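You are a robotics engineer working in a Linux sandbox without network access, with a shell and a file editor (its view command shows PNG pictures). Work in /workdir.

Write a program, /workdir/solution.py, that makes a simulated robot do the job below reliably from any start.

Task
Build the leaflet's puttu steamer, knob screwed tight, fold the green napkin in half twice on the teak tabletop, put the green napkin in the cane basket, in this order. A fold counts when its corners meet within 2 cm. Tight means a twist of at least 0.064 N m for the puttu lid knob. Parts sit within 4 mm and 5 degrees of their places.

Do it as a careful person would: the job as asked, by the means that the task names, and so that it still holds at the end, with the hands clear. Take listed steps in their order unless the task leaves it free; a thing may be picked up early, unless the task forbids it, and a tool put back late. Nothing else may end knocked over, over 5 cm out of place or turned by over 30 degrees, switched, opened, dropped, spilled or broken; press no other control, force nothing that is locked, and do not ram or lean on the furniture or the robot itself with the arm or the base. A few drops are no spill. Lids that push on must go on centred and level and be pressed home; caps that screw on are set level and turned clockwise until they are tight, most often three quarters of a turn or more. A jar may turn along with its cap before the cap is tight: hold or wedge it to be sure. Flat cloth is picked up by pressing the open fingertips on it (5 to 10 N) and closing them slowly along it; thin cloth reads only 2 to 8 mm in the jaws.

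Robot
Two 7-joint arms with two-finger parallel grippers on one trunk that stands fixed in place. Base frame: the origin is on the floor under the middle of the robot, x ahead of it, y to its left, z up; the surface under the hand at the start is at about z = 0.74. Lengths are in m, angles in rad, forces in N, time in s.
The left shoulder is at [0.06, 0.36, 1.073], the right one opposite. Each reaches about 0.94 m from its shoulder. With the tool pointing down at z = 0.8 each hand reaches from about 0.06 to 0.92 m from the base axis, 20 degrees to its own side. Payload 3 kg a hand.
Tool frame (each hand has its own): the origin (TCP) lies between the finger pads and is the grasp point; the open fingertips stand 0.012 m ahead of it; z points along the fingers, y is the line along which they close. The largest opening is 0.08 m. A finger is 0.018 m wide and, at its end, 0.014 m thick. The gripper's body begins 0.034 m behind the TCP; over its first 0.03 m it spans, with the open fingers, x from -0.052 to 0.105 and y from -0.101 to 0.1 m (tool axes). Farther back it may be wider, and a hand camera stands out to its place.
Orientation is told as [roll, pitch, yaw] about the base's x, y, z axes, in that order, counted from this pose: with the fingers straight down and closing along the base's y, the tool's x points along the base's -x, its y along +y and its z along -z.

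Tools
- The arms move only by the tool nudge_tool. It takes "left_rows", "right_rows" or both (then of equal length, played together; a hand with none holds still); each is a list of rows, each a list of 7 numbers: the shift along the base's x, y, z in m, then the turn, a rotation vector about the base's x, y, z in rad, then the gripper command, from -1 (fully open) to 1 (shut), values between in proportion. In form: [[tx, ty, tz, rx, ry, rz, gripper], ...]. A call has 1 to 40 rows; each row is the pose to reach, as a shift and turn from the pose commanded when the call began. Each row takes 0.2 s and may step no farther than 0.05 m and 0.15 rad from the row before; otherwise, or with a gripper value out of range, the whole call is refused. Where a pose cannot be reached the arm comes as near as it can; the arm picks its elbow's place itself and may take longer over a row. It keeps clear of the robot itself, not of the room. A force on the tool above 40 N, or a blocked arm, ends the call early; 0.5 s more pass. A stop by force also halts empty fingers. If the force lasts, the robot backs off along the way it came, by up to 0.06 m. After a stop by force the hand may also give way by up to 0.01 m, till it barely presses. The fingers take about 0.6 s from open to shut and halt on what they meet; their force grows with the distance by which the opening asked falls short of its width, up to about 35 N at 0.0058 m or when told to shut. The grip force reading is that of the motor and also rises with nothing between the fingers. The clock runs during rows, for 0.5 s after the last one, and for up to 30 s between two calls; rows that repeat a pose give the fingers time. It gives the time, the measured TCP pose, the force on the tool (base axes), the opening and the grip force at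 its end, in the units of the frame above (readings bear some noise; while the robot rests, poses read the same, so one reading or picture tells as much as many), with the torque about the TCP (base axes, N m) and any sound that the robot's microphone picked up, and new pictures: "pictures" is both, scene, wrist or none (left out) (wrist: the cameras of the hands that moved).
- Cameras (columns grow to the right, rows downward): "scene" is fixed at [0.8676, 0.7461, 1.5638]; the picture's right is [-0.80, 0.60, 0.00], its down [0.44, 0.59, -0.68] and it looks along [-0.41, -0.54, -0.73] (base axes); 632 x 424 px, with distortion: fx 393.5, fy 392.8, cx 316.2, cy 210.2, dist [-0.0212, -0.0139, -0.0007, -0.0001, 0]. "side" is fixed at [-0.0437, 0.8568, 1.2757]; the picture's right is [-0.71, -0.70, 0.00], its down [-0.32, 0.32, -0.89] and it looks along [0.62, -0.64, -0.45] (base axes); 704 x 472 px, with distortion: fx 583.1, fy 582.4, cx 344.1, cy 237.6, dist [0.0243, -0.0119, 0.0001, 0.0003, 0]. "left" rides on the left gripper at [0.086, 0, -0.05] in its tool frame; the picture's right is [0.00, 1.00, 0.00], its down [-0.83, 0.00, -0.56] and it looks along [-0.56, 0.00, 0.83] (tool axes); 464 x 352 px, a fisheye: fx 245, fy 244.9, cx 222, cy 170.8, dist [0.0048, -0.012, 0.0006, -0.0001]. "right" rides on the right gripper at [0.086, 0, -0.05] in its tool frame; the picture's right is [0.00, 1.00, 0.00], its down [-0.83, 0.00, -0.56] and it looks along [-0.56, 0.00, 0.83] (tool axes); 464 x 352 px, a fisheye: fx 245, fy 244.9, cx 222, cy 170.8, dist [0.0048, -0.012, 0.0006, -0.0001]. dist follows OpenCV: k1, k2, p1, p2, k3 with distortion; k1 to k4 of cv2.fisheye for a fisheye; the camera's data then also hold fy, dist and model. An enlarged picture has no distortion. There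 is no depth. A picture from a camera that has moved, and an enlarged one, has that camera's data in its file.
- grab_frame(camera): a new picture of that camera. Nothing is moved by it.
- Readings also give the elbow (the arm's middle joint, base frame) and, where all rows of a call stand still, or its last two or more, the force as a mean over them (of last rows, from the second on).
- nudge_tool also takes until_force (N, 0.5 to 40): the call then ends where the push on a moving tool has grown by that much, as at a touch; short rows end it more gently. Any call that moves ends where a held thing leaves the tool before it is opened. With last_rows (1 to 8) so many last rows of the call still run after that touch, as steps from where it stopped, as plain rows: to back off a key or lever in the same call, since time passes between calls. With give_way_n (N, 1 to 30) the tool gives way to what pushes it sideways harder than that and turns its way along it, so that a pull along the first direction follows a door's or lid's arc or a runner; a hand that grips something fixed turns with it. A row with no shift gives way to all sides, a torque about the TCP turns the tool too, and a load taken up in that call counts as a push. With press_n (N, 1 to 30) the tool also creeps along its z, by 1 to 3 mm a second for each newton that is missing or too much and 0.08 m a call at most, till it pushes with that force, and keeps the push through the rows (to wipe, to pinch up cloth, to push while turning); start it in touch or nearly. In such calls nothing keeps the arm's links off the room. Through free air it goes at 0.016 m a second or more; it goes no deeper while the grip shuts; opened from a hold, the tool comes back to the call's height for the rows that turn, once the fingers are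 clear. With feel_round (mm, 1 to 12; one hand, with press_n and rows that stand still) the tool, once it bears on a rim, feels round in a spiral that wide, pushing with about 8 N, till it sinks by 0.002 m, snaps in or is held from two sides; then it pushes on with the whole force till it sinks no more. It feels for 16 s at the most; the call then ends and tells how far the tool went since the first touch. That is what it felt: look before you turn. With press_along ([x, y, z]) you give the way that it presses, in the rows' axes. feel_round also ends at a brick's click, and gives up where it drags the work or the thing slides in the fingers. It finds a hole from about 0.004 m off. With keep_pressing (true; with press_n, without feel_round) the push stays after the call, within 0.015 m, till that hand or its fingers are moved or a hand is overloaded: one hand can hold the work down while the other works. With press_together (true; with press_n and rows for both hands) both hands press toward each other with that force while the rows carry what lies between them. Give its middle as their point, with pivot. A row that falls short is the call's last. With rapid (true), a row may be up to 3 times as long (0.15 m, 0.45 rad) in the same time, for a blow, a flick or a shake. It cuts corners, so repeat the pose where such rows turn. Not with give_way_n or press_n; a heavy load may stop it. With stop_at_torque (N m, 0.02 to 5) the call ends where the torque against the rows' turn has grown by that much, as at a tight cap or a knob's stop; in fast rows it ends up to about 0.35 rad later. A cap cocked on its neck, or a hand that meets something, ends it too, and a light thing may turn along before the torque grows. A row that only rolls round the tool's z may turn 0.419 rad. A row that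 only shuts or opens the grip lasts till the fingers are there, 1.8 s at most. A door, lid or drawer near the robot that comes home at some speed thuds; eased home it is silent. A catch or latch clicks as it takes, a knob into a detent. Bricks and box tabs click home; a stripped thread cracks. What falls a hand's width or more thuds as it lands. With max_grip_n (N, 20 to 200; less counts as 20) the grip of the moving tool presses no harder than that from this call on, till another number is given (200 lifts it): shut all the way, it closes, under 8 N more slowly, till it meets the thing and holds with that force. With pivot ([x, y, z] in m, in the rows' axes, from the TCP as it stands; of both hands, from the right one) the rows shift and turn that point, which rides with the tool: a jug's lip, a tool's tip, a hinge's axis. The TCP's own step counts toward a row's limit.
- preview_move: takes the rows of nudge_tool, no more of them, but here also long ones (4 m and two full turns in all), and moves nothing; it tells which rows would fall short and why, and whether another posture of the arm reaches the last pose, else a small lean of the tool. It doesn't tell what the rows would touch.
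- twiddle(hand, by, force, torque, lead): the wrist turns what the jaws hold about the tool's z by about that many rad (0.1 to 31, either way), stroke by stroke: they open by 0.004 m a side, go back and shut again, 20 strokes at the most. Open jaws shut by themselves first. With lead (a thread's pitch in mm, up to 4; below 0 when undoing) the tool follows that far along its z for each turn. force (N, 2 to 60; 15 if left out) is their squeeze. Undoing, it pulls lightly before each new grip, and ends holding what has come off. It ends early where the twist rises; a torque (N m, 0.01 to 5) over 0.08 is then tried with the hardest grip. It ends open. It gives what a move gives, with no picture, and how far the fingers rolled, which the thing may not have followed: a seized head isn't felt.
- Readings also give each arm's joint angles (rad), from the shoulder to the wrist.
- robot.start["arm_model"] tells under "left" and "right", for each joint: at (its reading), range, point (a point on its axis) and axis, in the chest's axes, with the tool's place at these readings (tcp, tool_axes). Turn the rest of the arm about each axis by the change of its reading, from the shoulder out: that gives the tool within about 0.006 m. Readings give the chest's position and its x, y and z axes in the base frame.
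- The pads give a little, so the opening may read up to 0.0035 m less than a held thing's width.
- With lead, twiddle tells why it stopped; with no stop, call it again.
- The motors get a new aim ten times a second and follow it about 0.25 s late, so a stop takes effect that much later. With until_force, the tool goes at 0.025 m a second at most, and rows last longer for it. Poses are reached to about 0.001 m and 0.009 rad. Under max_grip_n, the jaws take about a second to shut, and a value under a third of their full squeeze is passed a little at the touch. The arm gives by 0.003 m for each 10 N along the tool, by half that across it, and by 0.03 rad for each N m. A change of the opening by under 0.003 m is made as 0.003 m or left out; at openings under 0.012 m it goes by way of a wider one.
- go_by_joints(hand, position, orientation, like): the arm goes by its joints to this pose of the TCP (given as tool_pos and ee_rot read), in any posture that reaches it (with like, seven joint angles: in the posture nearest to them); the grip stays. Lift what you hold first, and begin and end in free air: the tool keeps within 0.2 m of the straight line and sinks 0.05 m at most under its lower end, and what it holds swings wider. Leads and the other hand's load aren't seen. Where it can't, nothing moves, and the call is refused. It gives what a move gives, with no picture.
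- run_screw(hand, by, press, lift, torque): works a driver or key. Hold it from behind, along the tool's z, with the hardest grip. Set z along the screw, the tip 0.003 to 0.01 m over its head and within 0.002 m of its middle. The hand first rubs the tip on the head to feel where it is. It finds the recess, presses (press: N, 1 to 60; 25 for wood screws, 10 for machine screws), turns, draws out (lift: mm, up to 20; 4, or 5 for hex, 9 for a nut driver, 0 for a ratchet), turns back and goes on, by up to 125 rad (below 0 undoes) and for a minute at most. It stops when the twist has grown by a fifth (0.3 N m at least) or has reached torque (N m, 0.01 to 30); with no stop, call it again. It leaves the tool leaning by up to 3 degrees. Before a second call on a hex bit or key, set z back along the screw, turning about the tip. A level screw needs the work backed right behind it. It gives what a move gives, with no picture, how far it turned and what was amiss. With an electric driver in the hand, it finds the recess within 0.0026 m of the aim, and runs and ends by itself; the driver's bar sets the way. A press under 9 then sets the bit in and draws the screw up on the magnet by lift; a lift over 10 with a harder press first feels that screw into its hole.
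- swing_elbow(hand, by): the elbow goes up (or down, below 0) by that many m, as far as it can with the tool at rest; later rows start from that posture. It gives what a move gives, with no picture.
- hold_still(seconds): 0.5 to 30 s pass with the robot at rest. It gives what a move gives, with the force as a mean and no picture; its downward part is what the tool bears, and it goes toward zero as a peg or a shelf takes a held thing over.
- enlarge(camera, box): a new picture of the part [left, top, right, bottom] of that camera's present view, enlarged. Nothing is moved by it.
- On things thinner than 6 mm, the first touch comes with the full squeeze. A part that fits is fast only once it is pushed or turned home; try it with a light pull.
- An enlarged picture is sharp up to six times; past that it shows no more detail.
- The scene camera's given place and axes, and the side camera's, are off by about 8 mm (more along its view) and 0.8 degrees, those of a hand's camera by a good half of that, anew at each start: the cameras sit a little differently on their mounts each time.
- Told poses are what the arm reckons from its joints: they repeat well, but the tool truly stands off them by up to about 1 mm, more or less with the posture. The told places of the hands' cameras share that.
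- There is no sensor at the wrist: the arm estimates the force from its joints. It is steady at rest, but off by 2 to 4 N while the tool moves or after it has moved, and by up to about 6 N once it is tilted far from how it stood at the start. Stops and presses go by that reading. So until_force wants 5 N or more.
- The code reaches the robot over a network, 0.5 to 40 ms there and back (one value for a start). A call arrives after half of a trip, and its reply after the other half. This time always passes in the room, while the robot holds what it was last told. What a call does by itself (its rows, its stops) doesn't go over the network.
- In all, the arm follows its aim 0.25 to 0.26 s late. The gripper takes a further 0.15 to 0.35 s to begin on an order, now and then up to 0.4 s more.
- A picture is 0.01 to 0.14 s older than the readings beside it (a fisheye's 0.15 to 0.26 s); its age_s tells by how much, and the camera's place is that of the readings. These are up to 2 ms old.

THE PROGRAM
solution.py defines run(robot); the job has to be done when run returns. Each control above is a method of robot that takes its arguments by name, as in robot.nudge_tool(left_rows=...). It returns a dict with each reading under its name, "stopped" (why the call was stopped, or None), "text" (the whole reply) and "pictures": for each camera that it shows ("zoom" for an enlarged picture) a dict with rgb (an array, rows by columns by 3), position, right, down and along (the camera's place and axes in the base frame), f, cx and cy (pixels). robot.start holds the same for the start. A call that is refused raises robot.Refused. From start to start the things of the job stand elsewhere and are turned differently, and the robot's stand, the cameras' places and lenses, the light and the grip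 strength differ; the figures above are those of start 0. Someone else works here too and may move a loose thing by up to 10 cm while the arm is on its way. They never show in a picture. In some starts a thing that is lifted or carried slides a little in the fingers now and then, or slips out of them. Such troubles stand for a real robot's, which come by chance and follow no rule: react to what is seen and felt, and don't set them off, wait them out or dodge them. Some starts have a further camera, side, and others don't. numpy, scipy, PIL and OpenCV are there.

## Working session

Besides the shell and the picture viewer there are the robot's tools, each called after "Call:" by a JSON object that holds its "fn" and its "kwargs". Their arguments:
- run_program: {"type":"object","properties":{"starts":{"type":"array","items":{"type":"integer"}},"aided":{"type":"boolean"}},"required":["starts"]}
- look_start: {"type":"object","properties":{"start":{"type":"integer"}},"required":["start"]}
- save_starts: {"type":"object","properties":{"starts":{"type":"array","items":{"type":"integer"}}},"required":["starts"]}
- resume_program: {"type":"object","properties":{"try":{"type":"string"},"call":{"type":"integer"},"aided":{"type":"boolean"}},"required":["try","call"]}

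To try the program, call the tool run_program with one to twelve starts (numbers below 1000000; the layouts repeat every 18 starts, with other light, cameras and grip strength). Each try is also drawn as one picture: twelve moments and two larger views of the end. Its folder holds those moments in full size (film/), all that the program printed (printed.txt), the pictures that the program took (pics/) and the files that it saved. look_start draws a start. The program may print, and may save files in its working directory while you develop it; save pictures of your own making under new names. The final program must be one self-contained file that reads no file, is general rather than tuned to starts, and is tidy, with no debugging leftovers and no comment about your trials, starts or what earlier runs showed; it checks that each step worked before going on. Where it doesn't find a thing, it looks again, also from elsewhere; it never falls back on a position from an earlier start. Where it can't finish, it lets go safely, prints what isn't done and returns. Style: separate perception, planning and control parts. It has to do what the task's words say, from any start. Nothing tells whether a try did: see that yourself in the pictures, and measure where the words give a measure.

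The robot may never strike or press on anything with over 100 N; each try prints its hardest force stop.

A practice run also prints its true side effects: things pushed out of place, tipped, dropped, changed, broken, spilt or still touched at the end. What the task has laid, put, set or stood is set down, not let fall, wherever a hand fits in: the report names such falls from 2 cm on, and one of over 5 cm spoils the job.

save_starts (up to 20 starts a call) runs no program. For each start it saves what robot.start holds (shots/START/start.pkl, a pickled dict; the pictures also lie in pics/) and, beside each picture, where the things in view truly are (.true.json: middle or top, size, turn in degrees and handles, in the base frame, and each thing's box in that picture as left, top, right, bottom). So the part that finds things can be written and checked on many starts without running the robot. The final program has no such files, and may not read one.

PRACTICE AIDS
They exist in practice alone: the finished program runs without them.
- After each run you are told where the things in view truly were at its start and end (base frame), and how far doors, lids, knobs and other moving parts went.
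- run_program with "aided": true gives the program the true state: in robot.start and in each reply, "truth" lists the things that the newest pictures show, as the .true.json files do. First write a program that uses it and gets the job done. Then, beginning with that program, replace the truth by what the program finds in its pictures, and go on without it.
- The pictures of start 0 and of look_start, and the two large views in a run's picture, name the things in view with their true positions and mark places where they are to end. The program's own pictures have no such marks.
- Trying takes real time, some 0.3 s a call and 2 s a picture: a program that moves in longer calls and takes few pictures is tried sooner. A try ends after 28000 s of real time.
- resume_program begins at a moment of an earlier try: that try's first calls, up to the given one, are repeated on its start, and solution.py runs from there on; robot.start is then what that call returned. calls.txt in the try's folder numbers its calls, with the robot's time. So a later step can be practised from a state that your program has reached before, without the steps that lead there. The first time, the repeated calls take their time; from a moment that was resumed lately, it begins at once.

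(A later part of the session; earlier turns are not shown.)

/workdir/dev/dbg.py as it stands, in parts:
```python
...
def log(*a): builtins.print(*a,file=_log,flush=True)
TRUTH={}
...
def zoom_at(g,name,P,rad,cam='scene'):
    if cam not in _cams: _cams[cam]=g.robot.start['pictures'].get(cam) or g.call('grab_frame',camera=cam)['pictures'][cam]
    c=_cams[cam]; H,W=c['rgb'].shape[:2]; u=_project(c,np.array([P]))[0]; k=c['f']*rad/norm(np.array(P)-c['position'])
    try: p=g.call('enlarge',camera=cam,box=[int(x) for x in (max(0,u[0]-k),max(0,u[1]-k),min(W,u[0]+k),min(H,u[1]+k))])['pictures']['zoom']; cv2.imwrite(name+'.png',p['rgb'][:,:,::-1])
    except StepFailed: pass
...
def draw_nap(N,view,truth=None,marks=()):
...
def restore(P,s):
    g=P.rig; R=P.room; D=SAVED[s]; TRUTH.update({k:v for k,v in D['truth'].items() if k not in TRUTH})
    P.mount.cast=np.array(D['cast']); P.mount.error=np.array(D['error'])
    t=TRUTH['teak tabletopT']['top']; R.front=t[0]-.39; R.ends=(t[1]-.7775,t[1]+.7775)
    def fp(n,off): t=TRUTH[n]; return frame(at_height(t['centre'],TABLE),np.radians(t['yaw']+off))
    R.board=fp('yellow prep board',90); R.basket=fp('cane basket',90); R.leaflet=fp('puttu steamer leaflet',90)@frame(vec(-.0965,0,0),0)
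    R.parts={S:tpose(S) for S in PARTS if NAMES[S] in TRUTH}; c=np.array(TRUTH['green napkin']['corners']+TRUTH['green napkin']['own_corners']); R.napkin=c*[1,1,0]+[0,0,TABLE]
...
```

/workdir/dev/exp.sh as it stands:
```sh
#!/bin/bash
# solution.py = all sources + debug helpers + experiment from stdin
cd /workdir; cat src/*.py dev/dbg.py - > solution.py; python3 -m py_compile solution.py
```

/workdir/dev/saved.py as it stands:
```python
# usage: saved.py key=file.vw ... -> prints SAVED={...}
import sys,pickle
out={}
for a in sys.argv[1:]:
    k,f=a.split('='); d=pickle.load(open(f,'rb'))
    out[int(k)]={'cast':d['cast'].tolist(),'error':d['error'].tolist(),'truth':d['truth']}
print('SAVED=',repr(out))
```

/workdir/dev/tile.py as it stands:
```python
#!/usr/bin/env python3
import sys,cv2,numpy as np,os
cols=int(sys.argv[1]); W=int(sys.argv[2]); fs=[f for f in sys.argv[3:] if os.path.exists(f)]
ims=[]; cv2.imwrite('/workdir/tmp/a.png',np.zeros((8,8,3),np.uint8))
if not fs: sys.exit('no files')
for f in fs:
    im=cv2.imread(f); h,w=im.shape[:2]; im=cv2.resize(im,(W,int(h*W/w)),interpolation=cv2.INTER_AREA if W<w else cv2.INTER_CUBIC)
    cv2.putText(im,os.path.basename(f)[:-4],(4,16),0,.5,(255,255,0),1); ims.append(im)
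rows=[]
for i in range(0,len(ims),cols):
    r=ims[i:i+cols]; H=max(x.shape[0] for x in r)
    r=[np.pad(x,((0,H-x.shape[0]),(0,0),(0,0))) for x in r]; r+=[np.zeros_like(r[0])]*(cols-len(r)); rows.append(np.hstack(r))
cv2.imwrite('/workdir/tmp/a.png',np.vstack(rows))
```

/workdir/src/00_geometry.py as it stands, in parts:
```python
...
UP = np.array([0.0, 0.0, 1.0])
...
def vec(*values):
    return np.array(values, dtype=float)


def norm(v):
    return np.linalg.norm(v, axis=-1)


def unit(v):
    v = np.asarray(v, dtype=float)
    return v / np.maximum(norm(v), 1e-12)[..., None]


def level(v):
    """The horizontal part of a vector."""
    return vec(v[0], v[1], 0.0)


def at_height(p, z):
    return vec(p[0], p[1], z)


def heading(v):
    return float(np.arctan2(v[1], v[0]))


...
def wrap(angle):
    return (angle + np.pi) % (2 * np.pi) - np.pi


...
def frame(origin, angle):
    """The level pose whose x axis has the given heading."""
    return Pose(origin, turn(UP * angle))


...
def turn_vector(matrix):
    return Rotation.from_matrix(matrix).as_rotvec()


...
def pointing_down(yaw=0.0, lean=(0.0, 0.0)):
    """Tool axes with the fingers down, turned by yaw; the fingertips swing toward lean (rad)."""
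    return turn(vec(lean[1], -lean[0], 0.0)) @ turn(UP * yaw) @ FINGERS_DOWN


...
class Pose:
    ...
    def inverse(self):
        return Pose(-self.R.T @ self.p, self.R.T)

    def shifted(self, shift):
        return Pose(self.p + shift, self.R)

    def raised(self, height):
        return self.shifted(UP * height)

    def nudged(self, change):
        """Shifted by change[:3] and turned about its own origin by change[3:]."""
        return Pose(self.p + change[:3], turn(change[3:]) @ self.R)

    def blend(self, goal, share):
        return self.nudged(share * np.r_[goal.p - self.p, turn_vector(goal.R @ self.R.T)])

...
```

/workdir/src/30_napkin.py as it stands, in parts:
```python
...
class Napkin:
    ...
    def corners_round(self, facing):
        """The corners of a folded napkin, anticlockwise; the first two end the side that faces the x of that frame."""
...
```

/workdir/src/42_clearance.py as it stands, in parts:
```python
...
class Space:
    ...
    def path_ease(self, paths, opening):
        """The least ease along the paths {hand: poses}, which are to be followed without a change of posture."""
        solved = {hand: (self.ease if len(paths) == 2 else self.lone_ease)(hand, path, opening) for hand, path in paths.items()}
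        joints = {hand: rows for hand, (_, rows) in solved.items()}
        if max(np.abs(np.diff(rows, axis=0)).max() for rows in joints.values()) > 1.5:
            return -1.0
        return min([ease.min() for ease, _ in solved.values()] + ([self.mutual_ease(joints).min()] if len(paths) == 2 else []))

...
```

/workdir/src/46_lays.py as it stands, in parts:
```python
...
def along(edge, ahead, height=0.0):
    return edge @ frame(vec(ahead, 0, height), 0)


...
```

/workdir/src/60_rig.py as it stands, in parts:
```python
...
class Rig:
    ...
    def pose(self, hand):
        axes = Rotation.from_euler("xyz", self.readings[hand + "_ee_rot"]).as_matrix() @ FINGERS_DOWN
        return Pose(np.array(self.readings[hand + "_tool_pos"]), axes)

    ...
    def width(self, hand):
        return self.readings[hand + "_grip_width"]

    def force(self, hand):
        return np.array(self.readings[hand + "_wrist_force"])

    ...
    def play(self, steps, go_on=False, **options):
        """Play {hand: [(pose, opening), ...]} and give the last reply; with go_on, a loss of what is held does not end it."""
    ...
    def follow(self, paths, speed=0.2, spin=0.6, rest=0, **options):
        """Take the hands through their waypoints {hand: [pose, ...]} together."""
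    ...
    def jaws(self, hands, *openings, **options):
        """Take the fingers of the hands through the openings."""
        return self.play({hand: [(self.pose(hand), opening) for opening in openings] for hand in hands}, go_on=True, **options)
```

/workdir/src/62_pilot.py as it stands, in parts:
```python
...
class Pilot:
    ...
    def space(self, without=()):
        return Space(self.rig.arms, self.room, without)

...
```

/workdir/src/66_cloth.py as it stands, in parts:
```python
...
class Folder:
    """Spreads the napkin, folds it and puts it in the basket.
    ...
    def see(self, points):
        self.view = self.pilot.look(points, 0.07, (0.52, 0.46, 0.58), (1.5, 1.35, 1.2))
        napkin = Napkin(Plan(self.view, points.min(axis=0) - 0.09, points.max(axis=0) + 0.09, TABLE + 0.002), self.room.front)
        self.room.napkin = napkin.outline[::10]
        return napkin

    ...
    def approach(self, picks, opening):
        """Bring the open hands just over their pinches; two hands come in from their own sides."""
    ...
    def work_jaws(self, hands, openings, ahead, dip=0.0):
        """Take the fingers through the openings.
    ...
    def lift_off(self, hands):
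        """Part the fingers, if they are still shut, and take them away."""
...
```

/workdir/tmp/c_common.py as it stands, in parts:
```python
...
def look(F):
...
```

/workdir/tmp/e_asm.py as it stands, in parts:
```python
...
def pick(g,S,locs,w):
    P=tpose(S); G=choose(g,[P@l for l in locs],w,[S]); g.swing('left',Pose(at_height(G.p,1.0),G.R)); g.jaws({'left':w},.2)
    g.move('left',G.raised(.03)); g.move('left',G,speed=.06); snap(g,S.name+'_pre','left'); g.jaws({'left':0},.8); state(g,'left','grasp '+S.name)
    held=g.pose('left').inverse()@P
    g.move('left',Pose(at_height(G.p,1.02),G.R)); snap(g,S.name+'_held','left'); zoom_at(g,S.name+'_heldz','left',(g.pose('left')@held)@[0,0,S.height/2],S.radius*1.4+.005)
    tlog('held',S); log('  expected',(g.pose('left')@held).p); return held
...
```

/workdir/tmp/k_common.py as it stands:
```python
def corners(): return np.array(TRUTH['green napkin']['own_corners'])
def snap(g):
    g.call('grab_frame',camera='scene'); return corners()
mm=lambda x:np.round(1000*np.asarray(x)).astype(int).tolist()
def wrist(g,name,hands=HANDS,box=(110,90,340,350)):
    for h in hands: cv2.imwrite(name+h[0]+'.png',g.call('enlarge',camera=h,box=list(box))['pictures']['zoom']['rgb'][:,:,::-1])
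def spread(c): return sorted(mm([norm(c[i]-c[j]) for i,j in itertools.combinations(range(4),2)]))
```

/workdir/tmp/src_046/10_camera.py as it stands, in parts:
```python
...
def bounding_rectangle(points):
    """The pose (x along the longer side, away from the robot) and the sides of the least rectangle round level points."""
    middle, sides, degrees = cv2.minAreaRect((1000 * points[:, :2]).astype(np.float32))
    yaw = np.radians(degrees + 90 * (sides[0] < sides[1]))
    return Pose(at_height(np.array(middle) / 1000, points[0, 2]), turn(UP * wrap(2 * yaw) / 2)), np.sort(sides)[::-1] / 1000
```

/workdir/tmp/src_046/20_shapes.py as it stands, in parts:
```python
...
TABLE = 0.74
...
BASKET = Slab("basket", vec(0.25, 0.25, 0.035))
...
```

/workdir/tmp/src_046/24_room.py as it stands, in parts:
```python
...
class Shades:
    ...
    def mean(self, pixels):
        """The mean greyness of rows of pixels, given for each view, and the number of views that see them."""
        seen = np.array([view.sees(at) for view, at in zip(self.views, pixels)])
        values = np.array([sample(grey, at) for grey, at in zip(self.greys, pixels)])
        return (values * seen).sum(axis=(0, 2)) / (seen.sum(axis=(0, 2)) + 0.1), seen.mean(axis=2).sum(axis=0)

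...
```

```bash
cd /workdir
cat > tmp/p_common.py <<'EOF'
def press(g,hands,force,gap):
    idle={h:g.force(h)[2] for h in hands}
    for step in range(4):
        missing={h:force-(g.force(h)[2]-idle[h]) for h in hands}
        if max(map(abs,missing.values()))<.35*force: break
        g.play({h:[(g.pose(h).raised(-np.clip(missing[h]/4500,-.002,.0025)-gap[h]*(step==0)),g.opening[h])] for h in hands},go_on=True)
    log('    press',step,[round(float(g.force(h)[2]-idle[h]),1) for h in hands],[mm(10*(g.pose(h).p[2]-TABLE))/10 for h in hands])
def tool_at(E,side,tilt=0.):
    return (E@Pose(UP*.0135,pointing_down(side*np.pi/2))).nudged(np.r_[0,0,0,tilt*E.R[:,1]])
def settle(g,h,goal):
    for _ in range(3):
        g.follow({h:[goal]},speed=.1)
        if norm(turn_vector(g.pose(h).R@goal.R.T))<.008 and norm(g.pose(h).p-goal.p)<.0015: break
def edge_pinch(F,h,E,side,L,opening,tilt,dip):
    g=F.rig; pick=tool_at(along(E,opening/2-L),side,tilt); F.approach({h:pick},opening); settle(g,h,pick.raised(.003))
    press(g,[h],8,{h:g.pose(h).p[2]-pick.p[2]}); log('    tilt %.3f'%(g.pose(h).R[2,1]*-np.sign(g.pose(h).R[:,1]@E.R[:,0])))
    F.work_jaws([h],[*np.linspace(opening,.014,int(opening/.009)+3)[1:],0,0],E.R[:,0],dip)
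    for _ in range(3):
        if g.width(h)>.006: g.jaws([h],0,0)
def best_side(P,h,frames):
    S=P.space(); e={s:S.path_ease({h:[tool_at(E,s) for E in frames]},.04) for s in (1,-1)}; log('    ease',e); return max(e,key=e.get)
def gfold(a,b):
    D=norm(b.p-a.p); pts=[(.004,.02),(.02,.045),(.045,.07),(.09,.105),(D/2,.125),(D-.075,.1),(D-.03,.06),(D-.005,.025),(D,.005)]
    return [a.blend(b,s/D).raised(z) for s,z in pts]
EOF
cat > tmp/e_k4.py <<'EOF'
L=.036; INSET=.065
@guarded
def run(P):
    restore(P,145); g=P.rig; R=P.room; F=Folder(P); c=snap(g); h='left'
    order=[3,0,1,2]; order=list(np.argsort(-c[:,0])); far=c[order[:2]].mean(0); near=c[order[2:]].mean(0); u=unit(level(far-near))
    A=frame(at_height(far,TABLE),heading(u))@frame(vec(0,-INSET,0),0); B=frame(at_height(near,TABLE),heading(u))@frame(vec(0,-INSET,0),0)
    E0=frame(at_height(near,TABLE),heading(u))
    def st(tag,E=None,pic=None):
        c=snap(g); E=E or Pose(at_height(c[order[3]],TABLE),E0.R); q=(E.inverse()@c)[order]
        log(tag,'x',mm(q[:,0]),'y',mm(q[:,1]),'z',mm(q[:,2]),'worst',spread(c)[-1],'| at',mm(E.inverse()@g.pose(h).p),'w %.1f'%(1000*g.width(h)),'#%d'%g.ncall)
        if pic: zoom_at(g,pic,c.mean(0)+[.05,-.06,.02],.2)
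    st('start',E0); way=gfold(along(A,-L),along(B,L-.002)); s=best_side(P,h,[A]+way)
    edge_pinch(F,h,A,s,L,.045,.04,.015); st('shut',E0)
    g.follow({h:[tool_at(E,s) for E in way[:3]]},speed=.08,go_on=True); st('up',E0,'s1')
    g.follow({h:[tool_at(E,s) for E in way[3:7]]},speed=.1,go_on=True); st('late',E0,'s2')
    g.follow({h:[tool_at(E,s) for E in way[7:]]},speed=.06,rest=1,go_on=True); st('placed',E0)
    F.work_jaws([h],(.014,.022,.031,.04,.04),-u); g.follow({h:[g.pose(h).shifted(-u*.04)]},speed=.04); st('swept',E0)
    g.follow({h:[g.pose(h).raised(.05)]},speed=.1); st('off',E0)
    R.napkin=E0@np.array([(0,0,0),(.18,0,0),(.18,-.18,0),(0,-.18,0)]); g.opening[h]=.08; N=F.look(); cv2.imwrite('n1.png',draw_nap(N,F.view,TRUTH)); zoom_at(g,'s3',N.middle,.14); log('rect',bounding_rectangle(N.outline)[1],'#%d'%g.ncall)
    K=N.corners_round(frame(np.zeros(3),heading(u)))[0]; K=at_height(K,TABLE); out=unit(level(K-N.middle)); h='right'
    diag=heading(R.basket.R[:,0]); diag=heading(out)+wrap(4*(diag+np.pi/4-heading(out)))/4; mid=frame(at_height(R.basket.p,TABLE),diag)
    E=frame(K,heading(out)); Lc=.045
    way=[along(E,-Lc+.005,.02),along(E,-Lc+.03,.05)]; via=along(mid,-.17,.06); turn_to=frame(via.p,heading(via.p-way[-1].p))
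    way+=[frame(way[-1].blend(via,.4).p,heading(turn_to.R[:,0])),frame(way[-1].blend(via,.85).p,heading(turn_to.R[:,0])),along(mid,-.12,.06),along(mid,0,.06),along(mid,.07,.045),along(mid,.1,.014)]
    s=best_side(P,h,[E]+way); log('way',[(mm(w.p),round(np.degrees(heading(w.R[:,0])))) for w in way])
    edge_pinch(F,h,E,s,Lc,.05,.04,.015); st('shut')
    g.follow({h:[tool_at(E,s) for E in way[:5]]},speed=.1,go_on=True); st('rim',pic='s4')
    g.follow({h:[tool_at(E,s) for E in way[5:]]},speed=.1,rest=1,go_on=True); st('in',pic='s5')
    F.lift_off([h]); st('off'); R.napkin=R.basket@BASKET.corners*[1,1,1]; N=F.see(R.napkin); cv2.imwrite('n2.png',draw_nap(N,F.view,TRUTH)); zoom_at(g,'s6',N.middle,.16)
EOF
cat tmp/saved.py tmp/k_common.py tmp/p_common.py tmp/e_k4.py | dev/exp.sh
```

```text
(no output)
```

Call:
{"fn": "resume_program", "kwargs": {"try": "046_start145", "call": 98, "aided": true}}

```text
start 145: the program ran to its end; ended at 243 s after 53 calls; force stops 0; side effects: none; picture: runs/054_start145/film.png
truly, at the start (base frame, m): puttu pot middle [0.554, 0.429, 0.799], turned -33.0 degrees; steam nozzle middle [0.418, 0.459, 0.772], turned 89.0 degrees; sieve disc middle [0.722, 0.517, 0.761], turned 92.0 degrees; puttu cup lid middle [0.609, 0.65, 0.77], turned -153.0 degrees; puttu cup middle [0.465, 0.613, 0.781], turned 179.0 degrees; puttu lid knob middle [0.409, 0.549, 0.759], turned 89.0 degrees; green napkin middle [0.589, 0.264, 0.764], its own corners [[0.602, 0.25, 0.742], [0.609, 0.36, 0.741], [0.546, 0.336, 0.743], [0.598, 0.119, 0.747]], 18% lying open; teak tabletop top [0.735, 0.203, 0.74], turned -90.0 degrees; cane basket top [0.511, -0.165, 0.745], turned -77.0 degrees; cane basket middle [0.511, -0.165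, 0.757], turned -77.0 degrees; yellow prep board middle [0.544, 0.537, 0.745], turned -91.0 degrees
truly, at the end (base frame, m): puttu pot middle [0.442, 0.844, 0.789], turned -26.0 degrees; steam nozzle middle [0.418, 0.459, 0.772], turned 89.0 degrees; sieve disc middle [0.722, 0.517, 0.761], turned 92.0 degrees; puttu cup lid middle [0.609, 0.65, 0.77], turned -153.0 degrees; puttu cup middle [0.465, 0.613, 0.781], turned 179.0 degrees; puttu lid knob middle [0.409, 0.549, 0.759], turned 89.0 degrees; green napkin middle [0.534, -0.16, 0.75], its own corners [[0.442, -0.098, 0.746], [0.458, -0.059, 0.747], [0.451, -0.063, 0.746], [0.446, -0.106, 0.75]], 24% lying open; teak tabletop top [0.735, 0.203, 0.74], turned -90.0 degrees; cane basket top [0.511, -0.165, 0.745], turned -77.0 degrees; cane basket middle [0.511, -0.165, 0.757], turned -77.0 degrees
```

```bash
cd /workdir; ls runs | tail -5; cat runs/054_start145/log.txt | tail -60; ls runs/054_start145; cat tmp/p_common.py; cat tmp/e_k4.py
```

```text
053_start175
053_start176
053_start177
053_start179
054_start145
start x [352, 353, 2, -2] y [4, -4, 3, -3] z [6, 3, 4, 1] worst 355 | at [160, -94, 444] w 80.0 #2
    ease {1: np.float64(0.7844247621478144), -1: np.float64(1.0)}
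    press 3 [8.3] [13.5]
    tilt 0.038
shut x [334, 341, 6, 1] y [-26, -34, 4, -2] z [41, 21, 2, 1] worst 342 | at [317, -65, 13] w 4.5 #10
up x [298, 295, 6, 1] y [-15, -34, 4, -2] z [89, 85, 2, 1] worst 310 | at [270, -64, 80] w 3.5 #12
late x [90, 88, 5, 1] y [-16, -41, 4, -2] z [83, 82, 2, 1] worst 125 | at [64, -66, 74] w 3.5 #16
placed x [52, 59, 5, 1] y [-11, -38, 4, -2] z [30, 30, 2, 1] worst 74 | at [35, -65, 20] w 3.7 #19
swept x [-4, 0, 5, 0] y [-5, -11, 4, -2] z [1, 6, 1, 1] worst 17 | at [-25, -65, 19] w 39.8 #22
off x [-4, -1, 5, 0] y [-6, -11, 4, -2] z [1, 6, 1, 1] worst 17 | at [-26, -64, 69] w 39.8 #24
rect [0.1868 0.171 ] #30
    ease {1: -1.0, -1: -1.0}
way [([545, 144, 760], -43), ([563, 127, 790], -43), ([485, 46, 794], -134), ([396, -45, 798], -134), ([409, -101, 800], -32), ([511, -165, 800], -32), ([570, -202, 785], -32), ([596, -218, 754], -32)]
    press 2 [5.5] [13.9]
    tilt 0.040
shut x [-5, 0, 5, 0] y [-4, -9, 6, 0] z [1, 6, 1, 1] worst 17 | at [148, -128, 15] w 6.0 #38
rim x [-24, -24, 9, 0] y [-18, -26, 0, 0] z [1, 6, 1, 1] worst 42 | at [23, -182, 69] w 2.7 #40
in x [-9, -5, 7, 0] y [-35, -43, 4, 0] z [6, 10, 7, 6] worst 49 | at [146, -153, 28] w 2.7 #43
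off x [-9, -5, 7, 0] y [-35, -43, 4, 0] z [6, 10, 7, 6] worst 49 | at [125, -188, 157] w 79.5 #48
end t 242.5 real 271
calls.txt
film
film.png
log.txt
n1.png
n2.png
pics
printed.txt
s1.png
s2.png
s3.png
s4.png
s5.png
s6.png
solution.py
trace.txt
def press(g,hands,force,gap):
    idle={h:g.force(h)[2] for h in hands}
    for step in range(4):
        missing={h:force-(g.force(h)[2]-idle[h]) for h in hands}
        if max(map(abs,missing.values()))<.35*force: break
        g.play({h:[(g.pose(h).raised(-np.clip(missing[h]/4500,-.002,.0025)-gap[h]*(step==0)),g.opening[h])] for h in hands},go_on=True)
    log('    press',step,[round(float(g.force(h)[2]-idle[h]),1) for h in hands],[mm(10*(g.pose(h).p[2]-TABLE))/10 for h in hands])
def tool_at(E,side,tilt=0.):
    return (E@Pose(UP*.0135,pointing_down(side*np.pi/2))).nudged(np.r_[0,0,0,tilt*E.R[:,1]])
def settle(g,h,goal):
    for _ in range(3):
        g.follow({h:[goal]},speed=.1)
        if norm(turn_vector(g.pose(h).R@goal.R.T))<.008 and norm(g.pose(h).p-goal.p)<.0015: break
def edge_pinch(F,h,E,side,L,opening,tilt,dip):
    g=F.rig; pick=tool_at(along(E,opening/2-L),side,tilt); F.approach({h:pick},opening); settle(g,h,pick.raised(.003))
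    press(g,[h],8,{h:g.pose(h).p[2]-pick.p[2]}); log('    tilt %.3f'%(g.pose(h).R[2,1]*-np.sign(g.pose(h).R[:,1]@E.R[:,0])))
    F.work_jaws([h],[*np.linspace(opening,.014,int(opening/.009)+3)[1:],0,0],E.R[:,0],dip)
    for _ in range(3):
        if g.width(h)>.006: g.jaws([h],0,0)
def best_side(P,h,frames):
    S=P.space(); e={s:S.path_ease({h:[tool_at(E,s) for E in frames]},.04) for s in (1,-1)}; log('    ease',e); return max(e,key=e.get)
def gfold(a,b):
    D=norm(b.p-a.p); pts=[(.004,.02),(.02,.045),(.045,.07),(.09,.105),(D/2,.125),(D-.075,.1),(D-.03,.06),(D-.005,.025),(D,.005)]
    return [a.blend(b,s/D).raised(z) for s,z in pts]
L=.036; INSET=.065
@guarded
def run(P):
    restore(P,145); g=P.rig; R=P.room; F=Folder(P); c=snap(g); h='left'
    order=[3,0,1,2]; order=list(np.argsort(-c[:,0])); far=c[order[:2]].mean(0); near=c[order[2:]].mean(0); u=unit(level(far-near))
    A=frame(at_height(far,TABLE),heading(u))@frame(vec(0,-INSET,0),0); B=frame(at_height(near,TABLE),heading(u))@frame(vec(0,-INSET,0),0)
    E0=frame(at_height(near,TABLE),heading(u))
    def st(tag,E=None,pic=None):
        c=snap(g); E=E or Pose(at_height(c[order[3]],TABLE),E0.R); q=(E.inverse()@c)[order]
        log(tag,'x',mm(q[:,0]),'y',mm(q[:,1]),'z',mm(q[:,2]),'worst',spread(c)[-1],'| at',mm(E.inverse()@g.pose(h).p),'w %.1f'%(1000*g.width(h)),'#%d'%g.ncall)
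        if pic: zoom_at(g,pic,c.mean(0)+[.05,-.06,.02],.2)
    st('start',E0); way=gfold(along(A,-L),along(B,L-.002)); s=best_side(P,h,[A]+way)
    edge_pinch(F,h,A,s,L,.045,.04,.015); st('shut',E0)
    g.follow({h:[tool_at(E,s) for E in way[:3]]},speed=.08,go_on=True); st('up',E0,'s1')
    g.follow({h:[tool_at(E,s) for E in way[3:7]]},speed=.1,go_on=True); st('late',E0,'s2')
    g.follow({h:[tool_at(E,s) for E in way[7:]]},speed=.06,rest=1,go_on=True); st('placed',E0)
    F.work_jaws([h],(.014,.022,.031,.04,.04),-u); g.follow({h:[g.pose(h).shifted(-u*.04)]},speed=.04); st('swept',E0)
    g.follow({h:[g.pose(h).raised(.05)]},speed=.1); st('off',E0)
    R.napkin=E0@np.array([(0,0,0),(.18,0,0),(.18,-.18,0),(0,-.18,0)]); g.opening[h]=.08; N=F.look(); cv2.imwrite('n1.png',draw_nap(N,F.view,TRUTH)); zoom_at(g,'s3',N.middle,.14); log('rect',bounding_rectangle(N.outline)[1],'#%d'%g.ncall)
    K=N.corners_round(frame(np.zeros(3),heading(u)))[0]; K=at_height(K,TABLE); out=unit(level(K-N.middle)); h='right'
    diag=heading(R.basket.R[:,0]); diag=heading(out)+wrap(4*(diag+np.pi/4-heading(out)))/4; mid=frame(at_height(R.basket.p,TABLE),diag)
    E=frame(K,heading(out)); Lc=.045
    way=[along(E,-Lc+.005,.02),along(E,-Lc+.03,.05)]; via=along(mid,-.17,.06); turn_to=frame(via.p,heading(via.p-way[-1].p))
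    way+=[frame(way[-1].blend(via,.4).p,heading(turn_to.R[:,0])),frame(way[-1].blend(via,.85).p,heading(turn_to.R[:,0])),along(mid,-.12,.06),along(mid,0,.06),along(mid,.07,.045),along(mid,.1,.014)]
    s=best_side(P,h,[E]+way); log('way',[(mm(w.p),round(np.degrees(heading(w.R[:,0])))) for w in way])
    edge_pinch(F,h,E,s,Lc,.05,.04,.015); st('shut')
    g.follow({h:[tool_at(E,s) for E in way[:5]]},speed=.1,go_on=True); st('rim',pic='s4')
    g.follow({h:[tool_at(E,s) for E in way[5:]]},speed=.1,rest=1,go_on=True); st('in',pic='s5')
    F.lift_off([h]); st('off'); R.napkin=R.basket@BASKET.corners*[1,1,1]; N=F.see(R.napkin); cv2.imwrite('n2.png',draw_nap(N,F.view,TRUTH)); zoom_at(g,'s6',N.middle,.16)
```

```bash
cd /workdir; wc src/*.py
```

```text
   127    368   3077 src/00_geometry.py
   122    566   5740 src/10_camera.py
   146    772   6494 src/20_shapes.py
    90    626   4830 src/22_fit.py
   277   1745  14203 src/24_room.py
   182   1053   9434 src/30_napkin.py
    57    373   3112 src/40_kinematics.py
   184   1258  10360 src/42_clearance.py
   192   1297  10041 src/44_grasps.py
   467   2915  23199 src/46_lays.py
   124    687   6544 src/60_rig.py
   145    758   7365 src/62_pilot.py
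   281   1166  12302 src/64_steamer.py
   223   1143  11247 src/66_cloth.py
  2617  14727 127948 total
```

```bash
cd /workdir; python dev/tile.py 3 520 runs/054_start145/s{1,2,3,4,5,6}.png
```

```text
(no output)
```

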